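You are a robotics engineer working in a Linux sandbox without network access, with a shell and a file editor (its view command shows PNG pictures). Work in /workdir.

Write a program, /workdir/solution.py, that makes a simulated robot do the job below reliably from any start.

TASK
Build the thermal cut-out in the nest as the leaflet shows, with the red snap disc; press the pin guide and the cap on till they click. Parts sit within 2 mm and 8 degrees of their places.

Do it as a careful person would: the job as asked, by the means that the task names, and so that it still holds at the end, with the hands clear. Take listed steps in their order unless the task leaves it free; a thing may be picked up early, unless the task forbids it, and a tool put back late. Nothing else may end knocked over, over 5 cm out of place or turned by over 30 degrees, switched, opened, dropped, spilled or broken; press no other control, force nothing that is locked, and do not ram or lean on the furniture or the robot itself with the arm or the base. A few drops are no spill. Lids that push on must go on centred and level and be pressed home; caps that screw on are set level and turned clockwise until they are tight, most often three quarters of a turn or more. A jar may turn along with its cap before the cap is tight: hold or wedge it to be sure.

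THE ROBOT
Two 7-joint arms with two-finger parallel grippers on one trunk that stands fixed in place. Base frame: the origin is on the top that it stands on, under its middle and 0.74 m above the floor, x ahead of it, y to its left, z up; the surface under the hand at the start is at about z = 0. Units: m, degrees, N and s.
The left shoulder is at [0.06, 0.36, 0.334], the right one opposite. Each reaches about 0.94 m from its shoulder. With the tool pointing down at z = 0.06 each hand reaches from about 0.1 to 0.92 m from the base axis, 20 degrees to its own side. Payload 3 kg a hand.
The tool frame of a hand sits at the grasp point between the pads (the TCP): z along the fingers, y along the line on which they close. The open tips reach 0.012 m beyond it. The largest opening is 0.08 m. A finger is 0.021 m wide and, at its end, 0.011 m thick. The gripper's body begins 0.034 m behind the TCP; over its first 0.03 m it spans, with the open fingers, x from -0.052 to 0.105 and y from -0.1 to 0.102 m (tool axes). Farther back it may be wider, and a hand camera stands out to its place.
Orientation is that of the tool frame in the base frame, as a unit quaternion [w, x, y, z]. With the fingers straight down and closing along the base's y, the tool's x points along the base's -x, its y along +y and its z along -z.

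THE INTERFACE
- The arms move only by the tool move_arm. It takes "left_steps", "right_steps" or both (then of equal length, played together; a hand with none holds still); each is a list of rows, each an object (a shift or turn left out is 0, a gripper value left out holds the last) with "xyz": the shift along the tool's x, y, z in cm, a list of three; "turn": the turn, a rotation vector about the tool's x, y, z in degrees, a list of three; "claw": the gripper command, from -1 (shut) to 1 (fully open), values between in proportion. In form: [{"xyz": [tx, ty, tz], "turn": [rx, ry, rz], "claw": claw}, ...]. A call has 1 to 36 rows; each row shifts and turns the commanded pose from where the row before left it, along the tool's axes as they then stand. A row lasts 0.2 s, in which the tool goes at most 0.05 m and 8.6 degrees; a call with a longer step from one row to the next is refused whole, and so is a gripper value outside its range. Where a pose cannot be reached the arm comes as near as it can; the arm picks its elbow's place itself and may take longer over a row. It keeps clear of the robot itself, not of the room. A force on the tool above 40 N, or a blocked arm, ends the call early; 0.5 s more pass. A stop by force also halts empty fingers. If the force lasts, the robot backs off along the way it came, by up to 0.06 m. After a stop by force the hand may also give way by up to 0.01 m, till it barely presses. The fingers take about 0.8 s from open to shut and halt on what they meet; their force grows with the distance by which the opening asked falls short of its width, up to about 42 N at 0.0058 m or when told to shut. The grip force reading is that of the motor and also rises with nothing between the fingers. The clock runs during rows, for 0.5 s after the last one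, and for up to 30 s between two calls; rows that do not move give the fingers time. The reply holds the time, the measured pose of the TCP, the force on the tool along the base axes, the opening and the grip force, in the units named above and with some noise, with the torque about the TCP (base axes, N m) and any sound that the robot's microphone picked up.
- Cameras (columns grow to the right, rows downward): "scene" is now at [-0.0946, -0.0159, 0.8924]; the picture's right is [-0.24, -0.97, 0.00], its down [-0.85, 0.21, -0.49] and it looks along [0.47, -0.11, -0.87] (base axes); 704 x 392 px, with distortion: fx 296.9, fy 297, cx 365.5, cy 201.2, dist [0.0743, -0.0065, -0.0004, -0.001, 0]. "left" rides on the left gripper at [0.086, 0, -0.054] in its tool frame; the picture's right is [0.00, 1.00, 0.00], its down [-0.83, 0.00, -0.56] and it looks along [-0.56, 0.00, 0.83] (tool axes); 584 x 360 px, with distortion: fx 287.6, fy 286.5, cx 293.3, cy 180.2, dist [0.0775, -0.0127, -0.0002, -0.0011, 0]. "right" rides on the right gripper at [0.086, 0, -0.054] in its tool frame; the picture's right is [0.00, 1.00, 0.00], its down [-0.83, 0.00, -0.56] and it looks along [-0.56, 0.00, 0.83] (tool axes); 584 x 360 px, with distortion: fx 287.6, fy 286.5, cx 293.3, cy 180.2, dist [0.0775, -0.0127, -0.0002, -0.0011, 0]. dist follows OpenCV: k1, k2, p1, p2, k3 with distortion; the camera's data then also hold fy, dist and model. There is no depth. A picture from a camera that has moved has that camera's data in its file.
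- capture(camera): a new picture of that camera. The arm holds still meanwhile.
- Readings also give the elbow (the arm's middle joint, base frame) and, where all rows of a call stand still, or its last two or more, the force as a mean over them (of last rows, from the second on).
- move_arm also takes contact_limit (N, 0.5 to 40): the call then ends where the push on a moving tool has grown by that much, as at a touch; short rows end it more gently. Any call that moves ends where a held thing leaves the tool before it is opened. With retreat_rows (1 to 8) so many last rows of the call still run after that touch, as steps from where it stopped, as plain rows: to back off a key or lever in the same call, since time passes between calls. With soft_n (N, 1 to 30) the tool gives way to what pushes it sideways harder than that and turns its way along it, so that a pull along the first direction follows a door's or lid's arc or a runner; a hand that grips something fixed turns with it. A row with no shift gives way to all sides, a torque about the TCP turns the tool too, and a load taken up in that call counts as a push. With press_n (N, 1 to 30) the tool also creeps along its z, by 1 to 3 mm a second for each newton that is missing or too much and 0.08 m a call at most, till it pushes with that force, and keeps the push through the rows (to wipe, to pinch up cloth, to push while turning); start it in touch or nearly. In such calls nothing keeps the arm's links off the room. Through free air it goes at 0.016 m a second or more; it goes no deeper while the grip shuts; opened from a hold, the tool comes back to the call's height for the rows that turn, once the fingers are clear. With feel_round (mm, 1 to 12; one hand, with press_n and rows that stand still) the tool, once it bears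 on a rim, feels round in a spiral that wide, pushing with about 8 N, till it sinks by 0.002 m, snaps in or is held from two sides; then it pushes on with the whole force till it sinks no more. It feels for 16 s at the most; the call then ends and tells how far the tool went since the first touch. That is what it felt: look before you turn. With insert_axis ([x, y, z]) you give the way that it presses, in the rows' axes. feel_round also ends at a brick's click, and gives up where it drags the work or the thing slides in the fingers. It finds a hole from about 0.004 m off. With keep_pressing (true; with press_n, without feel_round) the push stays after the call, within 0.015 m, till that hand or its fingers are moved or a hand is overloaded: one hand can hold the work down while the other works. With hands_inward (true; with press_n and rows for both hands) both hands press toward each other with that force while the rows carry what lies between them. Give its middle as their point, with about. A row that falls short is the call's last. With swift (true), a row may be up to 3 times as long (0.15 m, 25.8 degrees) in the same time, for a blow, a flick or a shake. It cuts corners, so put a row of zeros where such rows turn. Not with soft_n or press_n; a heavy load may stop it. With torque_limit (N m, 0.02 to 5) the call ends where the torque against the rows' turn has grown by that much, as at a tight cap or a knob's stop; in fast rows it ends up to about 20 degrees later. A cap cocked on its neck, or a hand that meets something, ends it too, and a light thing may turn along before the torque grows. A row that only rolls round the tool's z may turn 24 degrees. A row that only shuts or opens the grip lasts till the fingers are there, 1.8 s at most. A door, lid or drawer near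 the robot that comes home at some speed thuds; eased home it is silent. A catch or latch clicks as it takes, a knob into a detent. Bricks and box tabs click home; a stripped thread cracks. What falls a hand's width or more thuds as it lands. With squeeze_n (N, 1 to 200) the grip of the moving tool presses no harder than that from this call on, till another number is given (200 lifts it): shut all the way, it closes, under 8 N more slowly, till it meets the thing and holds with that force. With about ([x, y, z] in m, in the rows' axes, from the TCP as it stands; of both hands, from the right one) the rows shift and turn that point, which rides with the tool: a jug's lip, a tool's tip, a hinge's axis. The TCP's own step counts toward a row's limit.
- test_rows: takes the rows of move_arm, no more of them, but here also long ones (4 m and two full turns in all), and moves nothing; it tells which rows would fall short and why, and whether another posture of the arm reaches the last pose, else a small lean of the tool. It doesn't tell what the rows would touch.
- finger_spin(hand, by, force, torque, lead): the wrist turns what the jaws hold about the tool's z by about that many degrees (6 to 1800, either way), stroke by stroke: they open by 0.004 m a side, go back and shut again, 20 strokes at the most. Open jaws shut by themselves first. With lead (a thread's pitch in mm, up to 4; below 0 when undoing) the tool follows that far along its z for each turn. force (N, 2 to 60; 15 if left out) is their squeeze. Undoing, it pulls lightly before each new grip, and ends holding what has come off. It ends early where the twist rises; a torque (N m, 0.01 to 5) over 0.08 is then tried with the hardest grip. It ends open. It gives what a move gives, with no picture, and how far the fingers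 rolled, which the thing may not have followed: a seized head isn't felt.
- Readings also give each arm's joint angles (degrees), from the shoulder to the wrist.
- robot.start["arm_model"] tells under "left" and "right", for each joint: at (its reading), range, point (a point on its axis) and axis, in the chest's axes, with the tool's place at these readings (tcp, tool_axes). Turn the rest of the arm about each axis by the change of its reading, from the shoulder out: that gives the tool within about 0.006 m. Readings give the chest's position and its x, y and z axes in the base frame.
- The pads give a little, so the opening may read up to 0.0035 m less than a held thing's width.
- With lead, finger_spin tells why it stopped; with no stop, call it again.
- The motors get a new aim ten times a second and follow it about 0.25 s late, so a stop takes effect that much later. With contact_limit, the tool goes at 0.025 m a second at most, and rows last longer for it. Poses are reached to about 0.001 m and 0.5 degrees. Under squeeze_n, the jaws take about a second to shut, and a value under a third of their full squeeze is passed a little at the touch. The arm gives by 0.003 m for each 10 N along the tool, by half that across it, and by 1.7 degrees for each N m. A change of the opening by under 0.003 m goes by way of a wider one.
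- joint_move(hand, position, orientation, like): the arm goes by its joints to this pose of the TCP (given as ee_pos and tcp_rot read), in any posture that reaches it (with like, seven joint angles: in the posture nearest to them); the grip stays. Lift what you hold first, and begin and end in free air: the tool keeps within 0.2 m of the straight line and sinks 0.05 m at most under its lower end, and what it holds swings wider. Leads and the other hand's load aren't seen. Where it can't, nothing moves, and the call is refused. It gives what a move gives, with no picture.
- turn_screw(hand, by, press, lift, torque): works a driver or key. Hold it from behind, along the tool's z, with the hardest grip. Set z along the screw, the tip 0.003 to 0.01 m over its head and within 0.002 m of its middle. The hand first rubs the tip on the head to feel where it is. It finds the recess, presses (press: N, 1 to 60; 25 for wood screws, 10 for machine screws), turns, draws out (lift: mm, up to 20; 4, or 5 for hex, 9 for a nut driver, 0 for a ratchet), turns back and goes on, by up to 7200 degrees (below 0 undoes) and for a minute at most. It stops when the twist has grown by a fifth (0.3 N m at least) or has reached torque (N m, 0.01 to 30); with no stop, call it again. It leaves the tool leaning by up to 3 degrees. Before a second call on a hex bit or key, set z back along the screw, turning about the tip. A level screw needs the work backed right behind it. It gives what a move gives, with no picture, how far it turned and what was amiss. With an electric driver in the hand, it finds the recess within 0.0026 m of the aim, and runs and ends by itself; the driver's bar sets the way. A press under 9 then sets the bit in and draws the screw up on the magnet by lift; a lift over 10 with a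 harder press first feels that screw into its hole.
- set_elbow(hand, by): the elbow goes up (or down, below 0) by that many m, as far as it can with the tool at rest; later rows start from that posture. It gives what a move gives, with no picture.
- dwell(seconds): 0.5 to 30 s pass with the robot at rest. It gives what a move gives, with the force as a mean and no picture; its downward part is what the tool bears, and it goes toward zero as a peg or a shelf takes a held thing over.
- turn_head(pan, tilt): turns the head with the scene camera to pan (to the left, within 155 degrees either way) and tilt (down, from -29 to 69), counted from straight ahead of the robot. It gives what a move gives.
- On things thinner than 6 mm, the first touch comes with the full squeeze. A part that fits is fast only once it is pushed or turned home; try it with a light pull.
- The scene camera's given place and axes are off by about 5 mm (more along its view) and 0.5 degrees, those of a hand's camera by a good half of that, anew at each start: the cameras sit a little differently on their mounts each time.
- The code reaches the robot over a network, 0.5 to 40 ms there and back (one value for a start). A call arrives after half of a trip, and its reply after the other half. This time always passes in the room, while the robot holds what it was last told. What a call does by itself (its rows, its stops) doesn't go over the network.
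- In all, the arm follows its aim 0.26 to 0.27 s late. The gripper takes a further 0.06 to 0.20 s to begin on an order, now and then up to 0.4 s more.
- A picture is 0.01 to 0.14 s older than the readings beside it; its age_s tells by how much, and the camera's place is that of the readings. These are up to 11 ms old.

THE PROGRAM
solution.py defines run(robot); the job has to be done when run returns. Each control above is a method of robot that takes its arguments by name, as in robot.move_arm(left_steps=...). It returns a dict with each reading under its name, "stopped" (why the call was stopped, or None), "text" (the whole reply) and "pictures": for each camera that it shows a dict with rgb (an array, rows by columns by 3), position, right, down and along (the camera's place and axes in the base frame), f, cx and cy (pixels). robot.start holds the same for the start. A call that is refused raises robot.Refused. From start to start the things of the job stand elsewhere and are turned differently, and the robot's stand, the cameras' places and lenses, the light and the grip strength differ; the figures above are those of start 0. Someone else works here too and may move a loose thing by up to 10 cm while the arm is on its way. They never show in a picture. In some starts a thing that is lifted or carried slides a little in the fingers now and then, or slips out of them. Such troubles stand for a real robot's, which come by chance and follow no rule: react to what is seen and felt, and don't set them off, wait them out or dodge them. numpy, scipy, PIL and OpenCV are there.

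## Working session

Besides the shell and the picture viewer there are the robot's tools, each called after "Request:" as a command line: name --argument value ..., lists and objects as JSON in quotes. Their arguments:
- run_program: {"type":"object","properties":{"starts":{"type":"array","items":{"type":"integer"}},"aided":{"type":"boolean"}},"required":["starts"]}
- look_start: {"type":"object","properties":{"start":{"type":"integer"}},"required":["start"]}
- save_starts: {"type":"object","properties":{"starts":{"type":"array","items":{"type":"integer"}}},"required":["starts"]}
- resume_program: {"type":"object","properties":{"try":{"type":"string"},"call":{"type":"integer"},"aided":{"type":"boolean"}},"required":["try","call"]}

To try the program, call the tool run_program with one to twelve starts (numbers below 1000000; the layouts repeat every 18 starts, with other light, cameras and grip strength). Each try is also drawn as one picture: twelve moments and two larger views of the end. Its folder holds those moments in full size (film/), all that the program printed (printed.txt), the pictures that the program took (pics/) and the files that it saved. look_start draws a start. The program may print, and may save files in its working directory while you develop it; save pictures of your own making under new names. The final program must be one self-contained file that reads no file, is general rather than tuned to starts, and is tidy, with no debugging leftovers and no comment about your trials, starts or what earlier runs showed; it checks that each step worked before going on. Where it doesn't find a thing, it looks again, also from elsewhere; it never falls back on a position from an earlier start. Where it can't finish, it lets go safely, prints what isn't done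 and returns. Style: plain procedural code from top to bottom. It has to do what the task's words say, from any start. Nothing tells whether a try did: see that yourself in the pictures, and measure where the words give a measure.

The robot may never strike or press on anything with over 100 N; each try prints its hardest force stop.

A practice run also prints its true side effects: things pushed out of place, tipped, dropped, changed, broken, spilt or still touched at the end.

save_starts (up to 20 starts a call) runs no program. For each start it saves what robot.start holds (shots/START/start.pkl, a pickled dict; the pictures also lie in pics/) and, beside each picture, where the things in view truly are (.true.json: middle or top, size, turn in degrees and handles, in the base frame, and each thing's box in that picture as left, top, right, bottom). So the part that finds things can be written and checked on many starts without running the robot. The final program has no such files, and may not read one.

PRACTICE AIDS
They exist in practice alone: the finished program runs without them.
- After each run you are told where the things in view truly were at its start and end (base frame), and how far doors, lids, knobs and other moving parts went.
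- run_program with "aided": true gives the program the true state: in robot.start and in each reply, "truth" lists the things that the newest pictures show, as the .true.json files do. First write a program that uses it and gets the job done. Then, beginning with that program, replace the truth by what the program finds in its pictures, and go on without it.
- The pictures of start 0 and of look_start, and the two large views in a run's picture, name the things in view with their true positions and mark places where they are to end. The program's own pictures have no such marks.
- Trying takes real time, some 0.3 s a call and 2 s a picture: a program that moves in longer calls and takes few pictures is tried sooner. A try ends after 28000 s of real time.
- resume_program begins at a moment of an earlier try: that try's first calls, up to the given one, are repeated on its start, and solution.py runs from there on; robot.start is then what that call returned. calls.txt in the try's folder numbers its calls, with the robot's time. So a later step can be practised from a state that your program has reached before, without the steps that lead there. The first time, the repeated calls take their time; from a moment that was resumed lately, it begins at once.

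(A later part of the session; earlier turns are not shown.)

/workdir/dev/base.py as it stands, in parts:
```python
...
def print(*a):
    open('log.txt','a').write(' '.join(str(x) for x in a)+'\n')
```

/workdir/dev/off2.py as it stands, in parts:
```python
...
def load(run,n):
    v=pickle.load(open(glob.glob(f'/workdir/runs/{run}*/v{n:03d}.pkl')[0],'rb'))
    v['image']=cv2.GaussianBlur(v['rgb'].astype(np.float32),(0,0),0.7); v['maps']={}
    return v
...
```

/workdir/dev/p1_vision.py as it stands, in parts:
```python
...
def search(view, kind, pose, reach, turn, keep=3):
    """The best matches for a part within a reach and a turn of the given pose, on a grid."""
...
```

```bash
cd /workdir; for s in 15 13 9; do echo == $s; grep -E "STAGE|TURNED|RECOVER truth|plan|gripped|set down|LOST|placed" runs/052_start$s/log.txt | grep -v "terminal\|bridge" | cut -c1-130 | sed 's/  */ /g' | tail -12; n=$(grep -n "gripped" runs/052_start$s/log.txt | tail -1 | cut -d: -f1); tail -n +$((n-6)) runs/052_start$s/log.txt | cut -c1-330 | sed 's/  */ /g' | head -14; done
```

```text
== 15
[553 757s 506w] not gripped guide [ 0.34 0.01 0.04 -0.01 -0.01 -0. ]
[572 784s 532w] RECOVER truth [([0.477, 0.155, 0.006], -172.0, 0)]
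[572 784s 532w] STAGE guide 1 [0]
[574 784s 540w] plan aside guide left [472.58 154.54 16.46 7.18 22. ] to [380. -10.03 0. -72.82 0. ] cost 35.72
[581 814s 543w] gripped guide opening 39.00 [-0.28 -0.25 -0.46 0.11 0.06 0.03]
[585 825s 547w] set down guide [-0.05 0.15 -0.5 -0.03 0.22 -0.07]
[604 847s 568w] RECOVER truth [([0.388, -0.032, 0.006], -72.0, 180)]
[604 847s 568w] STAGE guide 2 [180]
[604 847s 568w] TURNED OVER guide
[621 879s 591w] RECOVER truth [([0.388, -0.032, 0.006], -72.0, 180)]
[626 900s 600w] plan aside guide right [380. -34.77 17.09 18.41 33. ] to [340. -90.03 0. 28.41 0. ] cost 33.63
[639 917s 605w] gripped guide opening 45.60 [ 0.22 0.03 -0.03 0.04 0.17 0.04]
[621 879s 591w] RECOVER guide [387.52 -32.32] 4 [387.62 -32.2 12.76 108.42 0.83] [ 0.01 -0.01 -1. ] 0.70
[623 897s 598w] joint move left [46.5, -67.4, -43.5, 151.9, -39.3, 88.4, 27.6]
[624 900s 599w] now [-16.0, -46.7, 4.0, 155.1, 3.1, 71.6, -14.3]
[626 900s 600w] plan aside guide right [380. -34.77 17.09 18.41 33. ] to [340. -90.03 0. 28.41 0. ] cost 33.63
[634 911s 603w] settled 4 [-0.51 0.09 0.04 -0.06 -0.06 -0.04]
[638 916s 604w] settled 2 [-0.16 -0.03 0.11 -0.06 -0.06 -0.04]
[639 917s 605w] gripped guide opening 45.60 [ 0.22 0.03 -0.03 0.04 0.17 0.04]
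[643 922s 608w] test right [ 360. -420. 360. -0. 0.] row 2, 3 (row 2: joint 6, 7 at its end (1 is at the shoulder); short by 0.21 m and 22.0 degrees; another posture of the arm reaches the last pose)
[644 922s 609w] test right [ 360. -420. 360. -0. 0.] row 2, 3, 4 (row 2: joint 6, 7 at its end (1 is at the shoulder); short by 0.322 m and 1.0 degrees; another posture of the arm reaches the last pose)
[645 922s 609w] test right [ 360. -420. 360. -0. 0.] row 2, 3, 4 (row 2: joint 6, 7 at its end (1 is at the shoulder); short by 0.282 m and 0.0 degrees; another posture of the arm reaches the last pose)
[646 922s 609w] test right [ 360. -420. 360. -0. 0.] row 2, 3, 4 (row 2: joint 6, 7 at its end (1 is at the shoulder); short by 0.106 m and 1.0 degrees; another posture of the arm reaches the last pose)
[647 922s 609w] test right [ 360. -420. 360. -0. 0.] row 1, 2, 3 (row 1: joint 6, 7 at its end (1 is at the shoulder); short by 0.087 m and 1.0 degrees; another posture of the arm reaches the last pose)
[648 922s 609w] test right [ 360. -420. 360. -0. 0.] row 1, 2, 3, 4 (row 1: joint 6, 7 at its end (1 is at the shoulder); short by 0.087 m and 1.0 degrees; another posture of the arm reaches the last pose)
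[649 922s 609w] test right [ 360. -420. 360. -0. 0.] row 1, 2, 3, 4 (row 1: joint 6, 7 at its end (1 is at the shoulder); short by 0.087 m and 1.0 degrees; another posture of the arm reaches the last pose)
== 13
[821 998s 713w] set down guide [-0.99 1.7 -0.31 -0.08 -0.22 -0.21]
[840 1019s 732w] RECOVER truth [([0.358, 0.139, 0.006], 26.0, 0)]
[842 1019s 735w] plan guide right [358.43 139.56 15.6 25.79 0. ] cost 0.98
[858 1045s 741w] gripped guide opening 38.80 [-0.15 0.08 -0.3 -0.31 -0.19 0.31]
[885 1081s 756w] placed guide [299.53 -41.24 34. -89.94 0. ] [0.75 0.04 0. 0. 0. 0.02] 0.68
[887 1081s 757w] plan disc left [ 174.44 -122.68 17.1 -135. 0. ] cost 0.49
[906 1099s 764w] gripped disc opening 28.40 [ 0.56 -1.21 0.4 -0.11 -0.04 -0.18]
[919 1112s 773w] placed disc [300.47 -41.56 42. 29.94 0. ] [ 0.83 -0.65 0. 0. 0. -0. ] 0.77
[936 1129s 790w] RECOVER truth [([0.419, -0.004, 0.006], -96.0, 0)]
[936 1129s 790w] STAGE cap 0 [0]
[950 1129s 806w] plan aside cap left [417.56 4.05 17.09 -80.93 33. ] to [380. 60.31 0. 99.07 0. ] cost 32.91
[962 1159s 811w] gripped cap opening 39.20 [-0.16 0.06 -0.5 -0.05 -0.14 -0.14]
[947 1129s 804w] test left [239.21 85.24 28.69 99.07 57. ] row 8, 9, 10 (row 8: the arm would meet the robot's body; short by 0.001 m and 28.0 degrees; another posture of the arm reaches the last pose)
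[948 1129s 805w] test left [239.21 85.24 28.69 99.07 57. ] row 8, 9 (row 8: the arm would meet the robot's body; short by 0.073 m and 0.0 degrees; another posture of the arm reaches the last pose)
[949 1129s 805w] test left [239.21 85.24 28.69 99.07 57. ] row 8, 9 (row 8: the arm would meet the robot's body; short by 0.0 m and 48.0 degrees; another posture of the arm reaches the last pose)
[950 1129s 806w] plan aside cap left [417.56 4.05 17.09 -80.93 33. ] to [380. 60.31 0. 99.07 0. ] cost 32.91
[955 1151s 808w] settled 1 [ 0.05 0.25 0.24 -0.23 -0.13 -0.03]
[961 1158s 811w] settled 4 [ 0.21 -0.06 0.58 0.05 0.14 0.14]
[962 1159s 811w] gripped cap opening 39.20 [-0.16 0.06 -0.5 -0.05 -0.14 -0.14]
[965 1169s 816w] stopped: stopped in row 36 (left hand): the arm was blocked (forearm on something outside); the commanded pose is now the measured one
[966 1169s 816w] test left [360. 420. 360. -0. 0.] row 2, 3, 4 (row 2: the arm would meet the robot's body; short by 0.045 m and 27.0 degrees; another posture of the arm reaches the last pose)
[967 1169s 817w] test left [360. 420. 360. -0. 0.] row 2, 4 (row 2: joint 2, 5 at its end (1 is at the shoulder); short by 0.085 m and 92.0 degrees; another posture of the arm reaches the last pose)
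[969 1170s 817w] stopped: stopped in row 1 (left hand): the arm was blocked; the commanded pose is now the measured one
[969 1170s 817w] unfold left [387.6 64.5 60.3 99.34 57.07] [ 0. -0.]
[972 1177s 821w] test left [360. 420. 360. -0. 0.] row 1, 2, 3 (row 1: joint 3, 5 at its end (1 is at the shoulder); short by 0.064 m and 49.0 degrees; another posture of the arm reaches the last pose)
[973 1177s 821w] test left [360. 420. 360. -0. 0.] row 3 (row 3: joint 1, 4 at its end (1 is at the shoulder); short by 0.004 m and 7.0 degrees; another posture of the arm reaches the last pose)
== 9
[105 152s 152w] STAGE body 0 [0]
[109 169s 161w] plan aside body right [ 354.59 204.32 17.09 -174.48 33. ] to [380. 140.04 0. -4.48 0. ] cost 33.93
[126 193s 173w] gripped body opening 66.90 [-0.52 1.1 -0.26 0.37 -0.12 0.15]
[130 204s 180w] set down body [-0.36 -0.08 0.52 0.04 -0.1 0.15]
[149 226s 205w] RECOVER truth [([0.379, 0.13, 0.02], -5.0, 90)]
[149 226s 205w] STAGE body 1 [90]
[154 249s 218w] plan aside body left [377.83 119.63 17.13 -95.48 45. ] to [380. 140.04 0. -5.48 0. ] cost 15.46
[165 264s 228w] not gripped body [ 4.08 -0.74 -3.94 0.04 -0.12 0.06]
[183 283s 249w] RECOVER truth [([0.362, 0.054, 0.012], -26.0, 0)]
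[183 283s 249w] STAGE body 2 [0]
[185 283s 263w] plan aside body left [ 365.74 61.19 26.09 -116.53 33. ] to [ 380. 140.04 0. -156.53 0. ] cost 3
[198 319s 269w] gripped body opening 45.40 [-0.96 0.1 0.26 -0.15 -0.14 -0.05]
[183 283s 249w] RECOVER truth [([0.362, 0.054, 0.012], -26.0, 0)]
[183 283s 249w] RECOVER body [379.73 139.37] 4 [362.12 53.95 0.72 153.47 1.12] [ 0.02 -0. 1. ] 0.59
[183 283s 249w] STAGE body 2 [0]
[185 283s 263w] plan aside body left [ 365.74 61.19 26.09 -116.53 33. ] to [ 380. 140.04 0. -156.53 0. ] cost 36.30
[189 310s 265w] settled 0 [-0.27 -0.19 -0.02 -0.12 -0.31 0.07]
[197 318s 268w] settled 5 [ 1.07 -0.05 -0.33 -0.03 0.19 0. ]
[198 319s 269w] gripped body opening 45.40 [-0.96 0.1 0.26 -0.15 -0.14 -0.05]
[200 320s 269w] test left [382.23 134.91 41.99 -66.53 57. ] row 1, 2, 3 (row 1: joint 5, 6 at its end (1 is at the shoulder); short by 0.009 m and 14.0 degrees; another posture of the arm reaches the last pose)
[201 320s 270w] test left [382.23 134.91 41.99 -66.53 57. ] row 2, 3, 4, 5 (row 2: joint 5, 6, 7 at its end (1 is at the shoulder); short by 0.001 m and 5.0 degrees; another posture of the arm reaches the last pose)
[202 320s 270w] test left [382.23 134.91 41.99 -66.53 57. ] row 1, 2, 3, 4 (row 1: joint 5, 6 at its end (1 is at the shoulder); short by 0.002 m and 18.0 degrees; another posture of the arm reaches the last pose)
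[203 320s 270w] test left [382.23 134.91 41.99 -66.53 57. ] row 2, 3, 4, 5 (row 2: joint 5, 6 at its end (1 is at the shoulder); short by 0.002 m and 9.0 degrees; another posture of the arm reaches the last pose)
[204 320s 270w] test left [382.23 134.91 41.99 -66.53 57. ] row 1, 2, 3, 4 (row 1: joint 5, 6 at its end (1 is at the shoulder); short by 0.039 m and 1.0 degrees; another posture of the arm reaches the last pose)
[205 320s 270w] test left [382.23 134.91 41.99 -66.53 57. ] row 1, 2, 3, 4, 5, 6 (row 1: joint 5, 6 at its end (1 is at the shoulder); short by 0.039 m and 1.0 degrees; another posture of the arm reaches the last pose)
[206 320s 270w] test left [382.23 134.91 41.99 -66.53 57. ] row 1, 2, 3, 4, 5 (row 1: joint 5, 6 at its end (1 is at the shoulder); short by 0.039 m and 1.0 degrees; another posture of the arm reaches the last pose)
```

```bash
cd /workdir; cat dev/rep.py; python3 dev/rep.py 052_start15 624 660 right J | cut -c1-260; echo; python3 dev/rep.py 052_start13 950 972 left J | cut -c1-260; echo; python3 dev/rep.py 052_start9 184 201 left J | cut -c1-260; grep -n "^64[0-2] " -A1 runs/052_start15/replies.txt | cut -c1-700
```

```text
import re,sys
t=open(f'/workdir/runs/{sys.argv[1]}/replies.txt').read()
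parts=re.split(r'\n(?=\d+ [a-z_]+ \{)',t)
a,b=int(sys.argv[2]),int(sys.argv[3]); hand=sys.argv[4] if len(sys.argv)>4 else ''
for p in parts:
    L=p.split('\n'); n=int(L[0].split()[0])
    if not a<=n<=b: continue
    d=dict(l.split(': ',1) for l in L[1:] if ': ' in l)
    s=L[0]
    for h in ('left','right'):
        if h+'_ee_pos' in d and (h==hand or not hand and h in L[0]): s+=' | '+' '.join(d.get(h+k,'') for k in ('_ee_pos','_wrist_force','_opening'))+(' J'+d[h+'_joint angles'] if len(sys.argv)>5 else '')
    print(s,*[l[:200] for l in L[1:] if any(k in l for k in ('stopped','heard','short','refus'))])
624 joint_move {'hand': 'left', 'position': [0.36, 0.42, 0.36], 'orientation': [0, 0, 1, 0], 'like': [-20, -40, 0, 150, 0, 68, -20]} | [0.3599, -0.4199, 0.3601] [0.2, -0.5, -0.1] 0.0797 J[-15.6, -46.8, 3.8, 155.2, 2.7, 71.2, -14.1]
625 test_rows {'right_steps': 3}
626 test_rows {'right_steps': 7}
627 move_arm {'right_steps': 3, 'squeeze_n': 200} | [0.3599, -0.4199, 0.3601] [0.1, -0.9, 0.1] 0.0536 J[-15.6, -46.8, 3.8, 155.3, 2.7, 71.2, -14.1]
628 test_rows {'right_steps': 3}
629 move_arm {'right_steps': 12} | [0.379, -0.0353, 0.0553] [-0.7, -0.2, 0.1] 0.0536 J[-81.9, -36.2, 136.9, 156.2, -0.1, -27.8, 47.9]
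630 move_arm {'right_steps': 4, 'contact_limit': 4} | [0.3796, -0.0348, 0.0352] [0.2, 0.2, -1.3] 0.0536 J[-84.7, -40.3, 139.9, 154.3, -0.7, -30.2, 49.9]
631 move_arm {'right_steps': 2} | [0.3803, -0.0354, 0.0364] [-0.6, 0.4, 0.3] 0.0536 J[-84.6, -40.1, 139.7, 154.5, -0.8, -30.2, 49.9]
632 move_arm {'right_steps': 2} | [0.3806, -0.0339, 0.036] [0.7, -0.3, -0.6] 0.0536 J[-84.6, -40.1, 139.7, 154.2, -0.8, -29.9, 49.9]
633 move_arm {'right_steps': 2} | [0.3806, -0.0344, 0.0369] [0.9, -0.6, -0.1] 0.0536 J[-84.6, -40.0, 139.6, 154.3, -0.9, -30.0, 49.9]
634 move_arm {'right_steps': 2} | [0.3796, -0.035, 0.0358] [0.3, 0.3, 0.2] 0.0536 J[-84.5, -40.2, 139.7, 154.4, -0.8, -30.1, 50.0]
635 move_arm {'right_steps': 6, 'contact_limit': 3} | [0.3802, -0.0356, 0.0206] [1.0, -0.3, -0.2] 0.0536 J[-86.2, -43.3, 141.6, 153.0, -1.0, -31.9, 51.4]
636 move_arm {'right_steps': 3, 'contact_limit': 3} | [0.3805, -0.0338, 0.017] [-0.2, -0.6, 0.1] 0.0536 J[-86.0, -44.5, 141.9, 152.5, -0.3, -32.5, 51.8]
637 move_arm {'right_steps': 2} | [0.38, -0.0359, 0.0175] [-0.5, -0.5, 0.0] 0.0536 J[-86.4, -44.0, 141.9, 152.8, -1.0, -32.3, 51.7]
638 move_arm {'right_steps': 2} | [0.3798, -0.0348, 0.0171] [-0.7, -0.3, -0.1] 0.0536 J[-86.3, -44.1, 141.9, 152.7, -0.9, -32.2, 51.8]
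639 move_arm {'right_steps': 3, 'squeeze_n': 200} | [0.3798, -0.0348, 0.017] [-0.1, 0.5, -0.2] 0.0456 J[-86.3, -44.1, 142.0, 152.7, -0.9, -32.2, 51.8]
640 move_arm {'right_steps': 5} | [0.3788, -0.0349, 0.0615] [-0.7, 0.0, -0.1] 0.0456 J[-80.7, -35.2, 135.4, 156.6, -1.0, -27.1, 48.1]
641 test_rows {'right_steps': 4}
642 move_arm {'right_steps': 26} | [0.3677, -0.0497, 0.0731] [-0.1, -0.7, -0.1] 0.0456 J[-95.1, -37.5, 127.4, 129.0, -115.4, -33.2, 118.1] right hand out of reach, approached as far as the arm can: row 8 (row 8: joint 6, 7 at its end (1 is at the shoulder); sh
643 test_rows {'right_steps': 3} right hand would fall short: row 2, 3 (row 2: joint 6, 7 at its end (1 is at the shoulder); short by 0.21 m and 22.0 degrees; another posture of the arm reaches the last pose)
644 test_rows {'right_steps': 4} right hand would fall short: row 2, 3, 4 (row 2: joint 6, 7 at its end (1 is at the shoulder); short by 0.322 m and 1.0 degrees; another posture of the arm reaches the last pose)
645 test_rows {'right_steps': 4} right hand would fall short: row 2, 3, 4 (row 2: joint 6, 7 at its end (1 is at the shoulder); short by 0.282 m and 0.0 degrees; another posture of the arm reaches the last pose)
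646 test_rows {'right_steps': 4} right hand would fall short: row 2, 3, 4 (row 2: joint 6, 7 at its end (1 is at the shoulder); short by 0.106 m and 1.0 degrees; another posture of the arm reaches the last pose)
647 test_rows {'right_steps': 3} right hand would fall short: row 1, 2, 3 (row 1: joint 6, 7 at its end (1 is at the shoulder); short by 0.087 m and 1.0 degrees; another posture of the arm reaches the last pose)
648 test_rows {'right_steps': 4} right hand would fall short: row 1, 2, 3, 4 (row 1: joint 6, 7 at its end (1 is at the shoulder); short by 0.087 m and 1.0 degrees; another posture of the arm reaches the last pose)
649 test_rows {'right_steps': 4} right hand would fall short: row 1, 2, 3, 4 (row 1: joint 6, 7 at its end (1 is at the shoulder); short by 0.087 m and 1.0 degrees; another posture of the arm reaches the last pose)
650 test_rows {'right_steps': 4} right hand would fall short: row 1, 2, 3, 4 (row 1: joint 6, 7 at its end (1 is at the shoulder); short by 0.087 m and 1.0 degrees; another posture of the arm reaches the last pose)
651 test_rows {'right_steps': 2} right hand would fall short: row 1, 2 (row 1: joint 6, 7 at its end (1 is at the shoulder); short by 0.248 m and 1.0 degrees; another posture of the arm reaches the last pose)
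652 test_rows {'right_steps': 4} right hand would fall short: row 1, 2, 3, 4 (row 1: joint 6, 7 at its end (1 is at the shoulder); short by 0.248 m and 1.0 degrees; another posture of the arm reaches the last pose)
653 test_rows {'right_steps': 4} right hand would fall short: row 1, 2, 3, 4 (row 1: joint 6, 7 at its end (1 is at the shoulder); short by 0.248 m and 1.0 degrees; another posture of the arm reaches the last pose)
654 test_rows {'right_steps': 3} right hand would fall short: row 1, 2, 3 (row 1: joint 6, 7 at its end (1 is at the shoulder); short by 0.248 m and 1.0 degrees; another posture of the arm reaches the last pose)
655 move_arm {'right_steps': 16, 'contact_limit': 10} | [0.3667, -0.0506, 0.081] [0.3, 1.1, -0.5] 0.0456 J[-94.0, -36.4, 126.1, 129.6, -115.9, -33.3, 118.1] right hand out of reach, approached as far as the arm can: row 3 (row 3: joint 6, 7 at its end (1 is at
656 move_arm {'right_steps': 14} | [0.367, -0.0522, 0.0894] [0.3, 0.1, -1.1] 0.0456 J[-93.2, -34.9, 124.9, 130.5, -116.3, -33.2, 117.8] right hand out of reach, approached as far as the arm can: row 1 (row 1: joint 6, 7 at its end (1 is at the shoulder); short
657 test_rows {'right_steps': 2} right hand would fall short: row 1, 2 (row 1: joint 6, 7 at its end (1 is at the shoulder); short by 0.206 m and 22.0 degrees; another posture of the arm reaches the last pose)
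658 test_rows {'right_steps': 3} right hand would fall short: row 1, 2, 3 (row 1: joint 6, 7 at its end (1 is at the shoulder); short by 0.299 m and 1.0 degrees; another posture of the arm reaches the last pose)
659 test_rows {'right_steps': 3} right hand would fall short: row 1, 2, 3 (row 1: joint 6, 7 at its end (1 is at the shoulder); short by 0.262 m and 1.0 degrees; another posture of the arm reaches the last pose)
660 test_rows {'right_steps': 3} right hand would fall short: row 1, 2, 3 (row 1: joint 6, 7 at its end (1 is at the shoulder); short by 0.114 m and 0.0 degrees; another posture of the arm reaches the last pose)

950 test_rows {'left_steps': 8}
951 move_arm {'left_steps': 3, 'squeeze_n': 200} | [0.4247, -0.0106, 0.145] [-0.7, -0.3, -0.7] 0.0488 J[23.9, 13.5, 21.0, 133.5, -7.9, 34.2, 80.6]
952 test_rows {'left_steps': 3}
953 move_arm {'left_steps': 19} | [0.4175, 0.0032, 0.0516] [0.4, 0.2, 0.0] 0.0488 J[34.1, 35.9, -8.3, 134.2, -71.4, -32.5, 21.3]
954 move_arm {'left_steps': 4, 'contact_limit': 4} | [0.4176, 0.0034, 0.0316] [-0.8, 0.2, -0.4] 0.0488 J[28.7, 38.5, -2.4, 134.7, -65.1, -30.8, 12.8]
955 move_arm {'left_steps': 2} | [0.4173, 0.0041, 0.0352] [-0.4, -0.7, -0.4] 0.0488 J[25.1, 37.7, 1.1, 135.6, -64.6, -29.0, 11.0]
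956 move_arm {'left_steps': 5, 'contact_limit': 3} | [0.4169, 0.0046, 0.0219] [0.7, 0.5, -0.1] 0.0488 J[20.6, 39.8, 6.0, 136.4, -58.4, -27.6, 2.9]
957 move_arm {'left_steps': 4, 'contact_limit': 3} | [0.4174, 0.0034, 0.0172] [0.6, -0.3, -0.3] 0.0488 J[19.3, 40.6, 7.6, 136.5, -56.2, -27.1, 0.0]
958 move_arm {'left_steps': 2} | [0.4178, 0.0043, 0.016] [0.0, -0.1, 0.4] 0.0488 J[20.5, 40.9, 6.5, 136.8, -54.5, -28.5, -1.4]
959 move_arm {'left_steps': 2} | [0.4182, 0.0036, 0.0173] [0.8, -0.5, -0.5] 0.0488 J[19.8, 40.5, 7.2, 136.7, -55.2, -27.5, -0.4]
960 move_arm {'left_steps': 2} | [0.4172, 0.0032, 0.018] [0.5, 0.2, 0.2] 0.0488 J[19.9, 40.4, 7.3, 136.8, -55.2, -27.5, -0.4]
961 move_arm {'left_steps': 2} | [0.4176, 0.0042, 0.0177] [-1.3, -0.1, 0.3] 0.0488 J[19.7, 40.5, 7.2, 136.8, -55.3, -27.5, -0.5]
962 move_arm {'left_steps': 3, 'squeeze_n': 200} | [0.4176, 0.0042, 0.0176] [-0.2, -0.4, 0.3] 0.0392 J[19.7, 40.5, 7.2, 136.8, -55.3, -27.6, -0.5]
963 move_arm {'left_steps': 5} | [0.4167, 0.0036, 0.0636] [-0.2, -0.5, -0.2] 0.0392 J[11.1, 33.6, 14.8, 138.5, -65.3, -21.7, 8.0]
964 test_rows {'left_steps': 5}
965 move_arm {'left_steps': 36} | [0.3845, 0.0641, 0.0591] [0.3, -0.4, -0.5] 0.0392 J[-53.9, 78.8, 56.3, 135.2, -160.7, 2.7, -125.9] stopped in row 36 (left hand): the arm was blocked (forearm on something outside); the commanded pose is now the measured one
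966 test_rows {'left_steps': 4} left hand would fall short: row 2, 3, 4 (row 2: the arm would meet the robot's body; short by 0.045 m and 27.0 degrees; another posture of the arm reaches the last pose)
967 test_rows {'left_steps': 7} left hand would fall short: row 2, 4 (row 2: joint 2, 5 at its end (1 is at the shoulder); short by 0.085 m and 92.0 degrees; another posture of the arm reaches the last pose)
968 test_rows {'left_steps': 6}
969 move_arm {'left_steps': 36} | [0.3876, 0.0645, 0.0603] [0.1, 0.4, 0.0] 0.0392 J[-54.2, 79.0, 56.3, 135.2, -159.6, 2.9, -127.7] stopped in row 1 (left hand): the arm was blocked; the commanded pose is now the measured one
970 move_arm {'left_steps': 18, 'contact_limit': 10} | [0.3864, 0.0638, 0.1501] [0.2, 0.5, -0.4] 0.0392 J[-60.1, 69.3, 65.4, 144.4, -137.0, 2.8, -141.0]
971 move_arm {'left_steps': 11} | [0.3878, 0.0624, 0.3608] [-0.6, 0.1, -0.6] 0.0392 J[-83.6, 25.7, 104.5, 138.9, -124.8, -30.0, -110.4]
972 test_rows {'left_steps': 3} left hand would fall short: row 1, 2, 3 (row 1: joint 3, 5 at its end (1 is at the shoulder); short by 0.064 m and 49.0 degrees; another posture of the arm reaches the last pose)

184 test_rows {'left_steps': 3}
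185 test_rows {'left_steps': 7}
186 move_arm {'left_steps': 3, 'squeeze_n': 200} | [0.4004, 0.1325, 0.1557] [0.4, 0.0, -0.1] 0.0535 J[10.2, -4.5, 24.2, 154.3, 3.6, 30.0, 71.5]
187 test_rows {'left_steps': 2}
188 move_arm {'left_steps': 24} | [0.3656, 0.0614, 0.0622] [0.3, 0.4, -0.6] 0.0535 J[7.3, 38.8, 15.1, 122.6, -133.6, -32.7, 40.6]
189 move_arm {'left_steps': 4, 'contact_limit': 4} | [0.366, 0.0613, 0.0432] [0.3, 0.2, 0.5] 0.0535 J[6.9, 41.8, 15.1, 121.7, -132.8, -31.2, 38.6]
190 move_arm {'left_steps': 5, 'contact_limit': 3} | [0.3653, 0.061, 0.0289] [-0.2, 0.5, -0.9] 0.0535 J[6.4, 44.0, 15.4, 121.1, -132.2, -29.9, 37.0]
191 move_arm {'left_steps': 2, 'contact_limit': 3} | [0.3663, 0.0617, 0.025] [0.4, -0.3, -0.2] 0.0535 J[5.7, 45.0, 15.7, 120.8, -131.9, -29.8, 35.8]
192 move_arm {'left_steps': 2} | [0.3658, 0.0618, 0.0281] [0.0, 0.5, -0.1] 0.0535 J[5.7, 44.5, 15.7, 121.1, -131.9, -29.9, 36.0]
193 move_arm {'left_steps': 2} | [0.3649, 0.0613, 0.0261] [-0.1, 0.1, 0.0] 0.0535 J[6.4, 44.4, 15.3, 121.1, -131.9, -29.7, 36.4]
194 move_arm {'left_steps': 2} | [0.3651, 0.0613, 0.0257] [0.0, 0.1, 0.3] 0.0535 J[6.5, 44.5, 15.2, 121.0, -131.8, -29.7, 36.4]
195 move_arm {'left_steps': 2} | [0.3656, 0.0611, 0.0251] [0.0, 0.1, -0.2] 0.0535 J[5.9, 44.9, 15.6, 120.9, -131.6, -29.8, 35.6]
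196 move_arm {'left_steps': 2} | [0.3668, 0.0611, 0.0267] [-0.7, 0.9, -0.6] 0.0535 J[6.2, 44.7, 15.3, 120.8, -131.6, -30.1, 35.8]
197 move_arm {'left_steps': 2} | [0.3653, 0.0602, 0.0264] [0.7, 0.5, -0.5] 0.0535 J[6.1, 44.7, 15.5, 121.1, -131.3, -29.8, 35.6]
198 move_arm {'left_steps': 3, 'squeeze_n': 200} | [0.3654, 0.0603, 0.0264] [0.5, 0.5, 0.1] 0.0454 J[6.0, 44.7, 15.5, 121.1, -131.3, -29.8, 35.6]
199 move_arm {'left_steps': 5} | [0.3658, 0.0598, 0.0711] [0.3, -0.5, -0.4] 0.0454 J[5.8, 38.1, 17.1, 122.5, -135.4, -33.0, 42.9]
200 test_rows {'left_steps': 3} left hand would fall short: row 1, 2, 3 (row 1: joint 5, 6 at its end (1 is at the shoulder); short by 0.009 m and 14.0 degrees; another posture of the arm reaches the last pose)
201 test_rows {'left_steps': 5} left hand would fall short: row 2, 3, 4, 5 (row 2: joint 5, 6, 7 at its end (1 is at the shoulder); short by 0.001 m and 5.0 degrees; another posture of the arm reaches the last pose)
9150:640 move_arm {'right_steps': 5}
9151-time_s: 918.4
--
9172:641 test_rows {'right_steps': 4}
9173-every row is in reach
9174:642 move_arm {'right_steps': 26}
9175-time_s: 921.7
```

```bash
cd /workdir; python3 - <<'EOF'
import pickle,glob,numpy as np
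np.set_printoptions(precision=3,suppress=True)
s=pickle.load(open(sorted(glob.glob('shots/*/start.pkl'))[0],'rb'))
m=s['arm_model']['left']
print(m if not isinstance(m,dict) else {k:v for k,v in m.items() if k!='joints'})
if isinstance(m,dict):
    for j in m.get('joints',[]): print(j)
EOF
cat dev/fk.py | head -50; grep -A22 "^965 " runs/052_start13/replies.txt | cut -c1-250
```

```text
{'at': [23.88, 6.56, 5.09, 116.81, -0.69, 56.66, 29.35], 'range': [[-164.0, 164.0], [-99.0, 99.0], [-164.0, 164.0], [6.0, 174.0], [-164.0, 164.0], [-33.0, 179.0], [-209.0, 119.0]], 'point': [[0.06, 0.36, 0.0], [0.06, 0.36, 0.0], [0.093, 0.3454, 0.314], [0.1647, 0.3056, 0.3046], [0.4844, 0.1272, 0.1625], [0.4844, 0.1272, 0.1625], [0.5611, 0.0841, 0.0554]], 'axis': [[0.0, 0.0, -1.0], [0.4049, 0.9144, 0.0], [-0.1044, 0.0462, -0.9935], [0.4839, 0.8751, -0.0101], [-0.7284, 0.4092, 0.5496], [0.4898, 0.8719, 0.0], [0.0001, 0.0, 1.0]], 'slides': [False, False, False, False, False, False, False], 'tcp': [0.5611, 0.0841, -0.0446], 'tool_axes': [[-1.0, -0.0004, 0.0001], [-0.0004, 1.0, 0.0], [-0.0001, 0.0, -1.0]]}
import pickle,numpy as np,re,glob,sys
from scipy.spatial.transform import Rotation as R
M=pickle.load(open('/workdir/shots/8/start.pkl','rb'))['arm_model']
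def fk(hand,q):
    m=M[hand]; T=np.eye(4); pts=[]
    for a,p,ax,v in zip(m['at'],m['point'],m['axis'],q):
        S=np.eye(4); S[:3,:3]=R.from_rotvec(np.array(ax)*np.radians(v-a)).as_matrix(); S[:3,3]=p-S[:3,:3]@p
        T=T@S; pts.append(T[:3,:3]@p+T[:3,3])
    pts.append(T[:3,:3]@m['tcp']+T[:3,3])
    return 1000*(np.array(pts)+[0,0,0.334])
if __name__=='__main__':
  np.set_printoptions(precision=0,suppress=True,linewidth=200)
  for f in sum((sorted(glob.glob(f'/workdir/runs/{r}*/log.txt')) for r in sys.argv[1:]),[]):
    L=open(f).read().split('\n')
    for a,b in zip(L,L[1:]):
        m=re.match(r'\[\d+ (\d+)s.*joint move (\w+) (\[.*\])',a); n=re.match(r'\[\d+ (\d+)s.*now (\[.*\])',b)
        if m and n:
            q0,q1=np.array(eval(m[3])),np.array(eval(n[2]))
            P=np.array([fk(m[2],q0+(q1-q0)*s) for s in np.linspace(0,1,21)])
            print(f[14:26],m[2][0],q0,q1[:3],'dt',int(n[1])-int(m[1]),'sink',(min(P[0,-1,2],P[-1,-1,2])-P[:,-1,2].min()).round(),'max x',P[:,:,0].max().round())
965 move_arm {'left_steps': 36}
time_s: 1168.6
left_ee_pos: [0.3845, 0.0641, 0.0591]
left_tcp_rot: [0.304, 0.668, -0.571, 0.368]
left_wrist_force: [0.3, -0.4, -0.5]
left_ft_torque: [0.04, -0.04, 0.01]
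left_opening: 0.0392
left_grip_force: 39.3
left_joint angles: [-53.9, 78.8, 56.3, 135.2, -160.7, 2.7, -125.9]
left_elbow: [0.3026, 0.5788, 0.3524]
right_ee_pos: [0.3599, -0.4196, 0.36]
right_tcp_rot: [0.002, 0.0, 1.0, -0.001]
right_wrist_force: [0.5, -0.5, 0.5]
right_ft_torque: [-0.01, -0.01, 0.01]
right_opening: 0.0461
right_grip_force: 0.1
right_joint angles: [-15.7, -46.8, 3.9, 155.2, 2.9, 71.3, -13.9]
right_elbow: [-0.1069, -0.3084, 0.6132]
left joints allow a turn about the tool's z of: [80.0, -300.0]
the left forearm leant on something, up to 90 N
chest position: [-0.0001, 0.0001, 0.3339]
chest axes: [[1.0, 0.0001, 0.0], [-0.0001, 1.0, 0.0], [0.0, 0.0, 1.0]]
head pan, tilt: [10.6, 63.6]
```

```bash
cd /workdir; python3 - <<'EOF'
import numpy as np
np.set_printoptions(precision=0,suppress=True,linewidth=200)
def bend(r,z,out):
    t=np.radians(out); zt=np.array([np.sin(t),-np.cos(t)]); back=np.array([-np.cos(t),-np.sin(t)])
    w=np.array([r,z-334.])-207*zt+88*back
    d=np.linalg.norm(w); a,b=326.6,392.8
    if d>a+b or d<b-a: return np.nan
    ang=np.arctan2(w[0],-w[1])-np.arccos((d*d+b*b-a*a)/(2*d*b))
    return np.degrees(ang)+12.1-out
print(bend(573,289,0),bend(409,155,0),bend(306,360,0),bend(427,17,33))
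for z in (20,60):
  print('z',z)
  for r in range(250,701,50): print(r,np.array([bend(r,z,o) for o in (-57,-45,-33,-20,0,12,22,33,45,57)]))
EOF
grep -h "plan aside" runs/04[159]*/log.txt runs/03[345]*/log.txt | python3 -c "
import sys,re,numpy as np,collections
c=collections.Counter()
for l in sys.stdin:
    m=re.search(r'aside (\w+) (\w+) \[(.*?)\] to \[(.*?)\]',l); p=np.array(m[3].split(),float); q=np.array(m[4].split(),float)
    foot=np.array([60,360 if m[2]=='left' else -360]); d=p[:2]-foot; az=np.degrees(np.arctan2(d[1],d[0]))
    c[(m[1],m[2],int(round(np.linalg.norm(d),-1)),int(round((p[3]-az+180)%360-180,-1)),int(p[4]))]+=1
for k in sorted(c): print(k,c[k],end='; ')
"
```

```text
80.87452280651483 53.832968645761014 95.59960962096244 -23.362564913963624
z 20
250 [ 91.  78.  63.  46.  13. -12. -35. -58. -79. -94.]
300 [ 97.  83.  68.  51.  19.  -3. -24. -46. -67. -84.]
350 [103.  88.  73.  55.  25.   4. -15. -36. -57. -74.]
400 [109.  94.  78.  60.  30.  10.  -7. -27. -47. -65.]
450 [115.  99.  83.  65.  36.  16.  -1. -20. -39. -57.]
500 [123. 106.  89.  71.  41.  22.   5. -13. -32. -49.]
550 [133. 114.  96.  76.  46.  27.  11.  -6. -25. -41.]
600 [ nan 124. 103.  83.  52.  33.  17.  -0. -18. -34.]
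650 [ nan  nan 114.  90.  58.  39.  23.   6. -11. -27.]
700 [ nan  nan  nan 101.  65.  45.  30.  13.  -5. -20.]
z 60
250 [ 96.  84.  70.  54.  24.  -0. -25. -52. -77. -94.]
300 [101.  88.  74.  58.  28.   6. -15. -39. -63. -82.]
350 [106.  93.  78.  62.  32.  12.  -7. -29. -52. -72.]
400 [112.  98.  83.  66.  37.  17.  -1. -21. -43. -62.]
450 [118. 103.  87.  70.  41.  22.   5. -14. -35. -54.]
500 [125. 109.  93.  75.  45.  27.  10.  -8. -28. -46.]
550 [135. 116.  99.  80.  50.  32.  16.  -2. -21. -39.]
600 [ nan 126. 106.  86.  55.  37.  21.   4. -15. -32.]
650 [ nan  nan 116.  93.  61.  42.  27.   9.  -9. -25.]
700 [ nan  nan  nan 103.  68.  48.  33.  16.  -2. -19.]
('body', 'left', 440, -90, 20) 1; ('body', 'right', 480, 90, 12) 4; ('body', 'right', 490, -10, 22) 1; ('body', 'right', 490, -10, 30) 2; ('body', 'right', 530, 70, 0) 1; ('body', 'right', 550, 30, 0) 1; ('body', 'right', 590, 100, 0) 1; ('body', 'right', 600, 20, 0) 1; ('body', 'right', 600, 80, 12) 1; ('body', 'right', 630, -100, 35) 1; ('body', 'right', 630, 20, 12) 1; ('body', 'right', 630, 50, 12) 2; ('body', 'right', 630, 50, 30) 1; ('body', 'right', 630, 60, 0) 1; ('body', 'right', 630, 60, 12) 2; ('body', 'right', 630, 60, 30) 1; ('body', 'right', 630, 80, 0) 2; ('body', 'right', 630, 80, 12) 5; ('body', 'right', 630, 80, 22) 1; ('body', 'right', 630, 80, 33) 3; ('body', 'right', 630, 90, 12) 1; ('body', 'right', 640, 80, 0) 1; ('body', 'right', 690, 20, 12) 1; ('bridge', 'left', 490, -110, 12) 1; ('bridge', 'left', 490, -50, 0) 1; ('bridge', 'left', 490, -20, 0) 1; ('bridge', 'left', 690, -60, 12) 3; ('bridge', 'left', 690, -60, 30) 1; ('bridge', 'right', 680, 60, 12) 1; ('bridge', 'right', 680, 80, 12) 3; ('bridge', 'right', 680, 80, 22) 1; ('bridge', 'right', 790, 50, 12) 1; ('cap', 'left', 530,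 -40, 0) 1; ('cap', 'right', 370, 40, 0) 1; ('cap', 'right', 420, 10, 0) 1; ('cap', 'right', 470, 40, 22) 1; ('cap', 'right', 470, 40, 30) 1; ('cap', 'right', 510, 10, 0) 1; ('cap', 'right', 550, -30, 12) 1; ('disc', 'right', 370, 80, 0) 1; ('disc', 'right', 460, 140, 45) 1; ('disc', 'right', 460, 150, 45) 1; ('disc', 'right', 480, 50, 0) 1; ('disc', 'right', 510, 60, 0) 1; ('guide', 'left', 540, 10, 22) 3; ('guide', 'right', 580, 80, 0) 1; ('terminal', 'left', 390, 10, 0) 3; ('terminal', 'left', 400, -80, 0) 4; ('terminal', 'left', 430, -100, 0) 4; ('terminal', 'left', 450, -40, 12) 1; ('terminal', 'left', 480, 30, 0) 2; ('terminal', 'left', 500, -110, 0) 1; ('terminal', 'left', 520, -120, 0) 2; ('terminal', 'left', 520, -120, 12) 1; ('terminal', 'left', 540, -100, 20) 1; ('terminal', 'left', 550, 20, 0) 1; ('terminal', 'left', 560, -50, 12) 1; ('terminal', 'left', 590, -60, 0) 1; ('terminal', 'left', 590, 10, 30) 1; ('terminal', 'left', 590, 10, 33) 2; ('terminal', 'left', 600, 10, 33) 3; ('terminal', 'left', 630, 30, 0) 4; ('terminal', 'left', 660, -100, 33) 1; ('terminal', 'left', 660, -90, 12) 1; ('terminal', 'left', 660, -90, 22) 2; ('terminal', 'left', 660, -90, 30) 2; ('terminal', 'left', 660, 10, 0) 1; ('terminal', 'right', 420, 100, 0) 4; ('terminal', 'right', 420, 110, 0) 1; ('terminal', 'right', 450, -60, 0) 1; ('terminal', 'right', 450, -50, 0) 1; ('terminal', 'right', 560, 40, 12) 1; 
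```

```bash
cd /workdir; for s in 15 13 9; do echo == $s; n=$(grep -n "gripped" runs/052_start$s/log.txt | tail -1 | cut -d: -f1); tail -n +$n runs/052_start$s/log.txt | grep -v "   test" | cut -c1-200 | sed 's/  */ /g' | head -24; done; grep -h "leant" runs/05[12]*/replies.txt; python3 dev/rep.py 052_start9 200 330 left J | grep -v test_rows | cut -c1-200
```

```text
== 15
[639 917s 605w] gripped guide opening 45.60 [ 0.22 0.03 -0.03 0.04 0.17 0.04]
[654 922s 610w] unfold right [367.7 -49.7 73.1 45.42 9.09] [0. 0.]
[692 924s 617w] joint move right [-93.2, -34.9, 124.9, 130.5, -116.3, -33.2, 117.8]
[692 924s 618w] now [-93.2, -34.9, 124.9, 130.5, -116.3, -33.2, 117.8]
[813 924s 641w] UNFINISHED the guide cannot be put down
[828 939s 646w] unfold right [365.8 -52.5 55.9 45.65 10.27] [0. 0.]
[866 943s 652w] joint move right [-91.0, -32.1, 122.4, 132.0, -118.0, -32.7, 117.9]
[867 950s 653w] now [-16.5, -46.6, 4.4, 155.1, 3.5, 71.3, -14.7]
[867 950s 653w] end
== 13
[962 1159s 811w] gripped cap opening 39.20 [-0.16 0.06 -0.5 -0.05 -0.14 -0.14]
[965 1169s 816w] stopped: stopped in row 36 (left hand): the arm was blocked (forearm on something outside); the commanded pose is now the measured one
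[969 1170s 817w] stopped: stopped in row 1 (left hand): the arm was blocked; the commanded pose is now the measured one
[969 1170s 817w] unfold left [387.6 64.5 60.3 99.34 57.07] [ 0. -0.]
[979 1195s 830w] untwist left [-81.9, 0.4, 137.6, 117.7, -0.5, 62.7, 56.0]
[980 1196s 831w] joint move left [-81.9, 0.4, 137.6, 117.7, -0.5, 62.7, 56.0]
[980 1196s 831w] now [-81.9, 0.4, 137.6, 117.7, -0.5, 62.7, 56.0]
[982 1199s 833w] joint move left [-129.1, 71.1, 134.5, 151.6, -42.4, 91.7, 30.9]
[982 1199s 833w] now [-129.1, 71.1, 134.5, 151.6, -42.4, 91.7, 30.9]
[1019 1215s 860w] UNFINISHED the cap cannot be put down
[1021 1231s 866w] stopped: stopped in row 35 (left hand): the arm was blocked (forearm on something outside); the commanded pose is now the measured one
[1030 1250s 872w] untwist left [-82.3, 1.1, 137.9, 118.2, -0.6, 62.3, 56.0]
[1031 1251s 873w] joint move left [-82.3, 1.0, 137.9, 118.2, -0.6, 62.3, 56.0]
[1032 1256s 874w] now [52.5, -19.1, 2.2, 128.8, 0.5, 70.4, 54.5]
[1034 1259s 875w] joint move left [28.1, -55.1, -32.3, 153.8, -26.2, 78.0, 13.8]
[1035 1261s 875w] now [-15.3, -46.6, 3.6, 155.1, 2.6, 71.4, -13.6]
[1035 1261s 875w] end
== 9
[198 319s 269w] gripped body opening 45.40 [-0.96 0.1 0.26 -0.15 -0.14 -0.05]
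[223 320s 274w] unfold left [ 365.74 61.19 71.09 -116.53 33. ] [ 0. -0.]
[237 325s 279w] joint move left [-14.8, 34.1, 45.0, 122.3, -162.3, -33.0, 73.5]
[237 325s 279w] now [-14.8, 34.1, 45.0, 122.3, -162.3, -33.0, 73.5]
[284 325s 290w] UNFINISHED the body cannot be put down
[299 337s 297w] unfold left [ 359.9 59.4 57. -115.85 32.9 ] [ 0. -0.]
[313 344s 301w] joint move left [-17.0, 33.3, 47.8, 123.3, -163.5, -32.8, 75.3]
[314 349s 302w] now [-15.9, -46.5, 4.0, 155.0, 2.9, 71.5, -14.0]
[314 349s 302w] end
the left forearm leant on something, up to 90 N
the left forearm leant on something, up to 26 N
the left forearm leant on something, up to 10 N
the left forearm leant on something, up to 28 N
the left forearm leant on something, up to 7 N
the left forearm leant on something, up to 5 N
224 move_arm {'left_steps': 16, 'contact_limit': 10} | [0.3649, 0.0611, 0.1333] [0.3, 0.3, 0.2] 0.0454 J[-14.0, 35.9, 44.1, 121.3, -163.5, -33.0, 73.6] left hand out of reach, approached as far as the
225 move_arm {'left_steps': 12} | [0.3638, 0.0611, 0.1426] [-0.2, -0.2, -1.4] 0.0454 J[-14.8, 34.1, 45.0, 122.3, -162.3, -33.0, 73.5] left hand out of reach, approached as far as the arm can: row 1 (r
285 move_arm {'left_steps': 33, 'contact_limit': 3} | [0.3599, 0.0594, 0.027] [0.7, -0.2, 0.0] 0.0454 J[-3.2, 46.6, 27.0, 120.8, -145.8, -24.3, 48.3] stopped in row 31 (left hand): the force on the to
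286 move_arm {'left_steps': 3, 'squeeze_n': 200} | [0.3599, 0.0594, 0.0269] [-0.9, -0.3, 0.2] 0.0516 J[-3.2, 46.6, 27.0, 120.8, -145.8, -24.3, 48.3]
287 move_arm {'left_steps': 3} | [0.3605, 0.0593, 0.0576] [-0.6, -0.6, -0.4] 0.0516 J[-2.5, 41.5, 26.8, 122.5, -144.5, -27.1, 49.7]
300 move_arm {'left_steps': 19, 'contact_limit': 10} | [0.3609, 0.0607, 0.1509] [-0.1, 0.4, -0.1] 0.0516 J[-16.9, 33.3, 47.7, 123.0, -163.6, -32.9, 75.4]
301 move_arm {'left_steps': 11} | [0.3599, 0.061, 0.1504] [1.0, 0.5, -0.5] 0.0516 J[-17.0, 33.3, 47.8, 123.3, -163.5, -32.8, 75.3] left hand out of reach, approached as far as the arm can: row 1 (row 
314 joint_move {'hand': 'left', 'position': [0.36, 0.42, 0.36], 'orientation': [0, 0, 1, 0], 'like': [-20, -40, 0, 150, 0, 68, -20]} | [0.3603, 0.42, 0.36] [0.2, -0.7, 0.2] 0.0516 J[-15.9, -46.5, 4.0,
```

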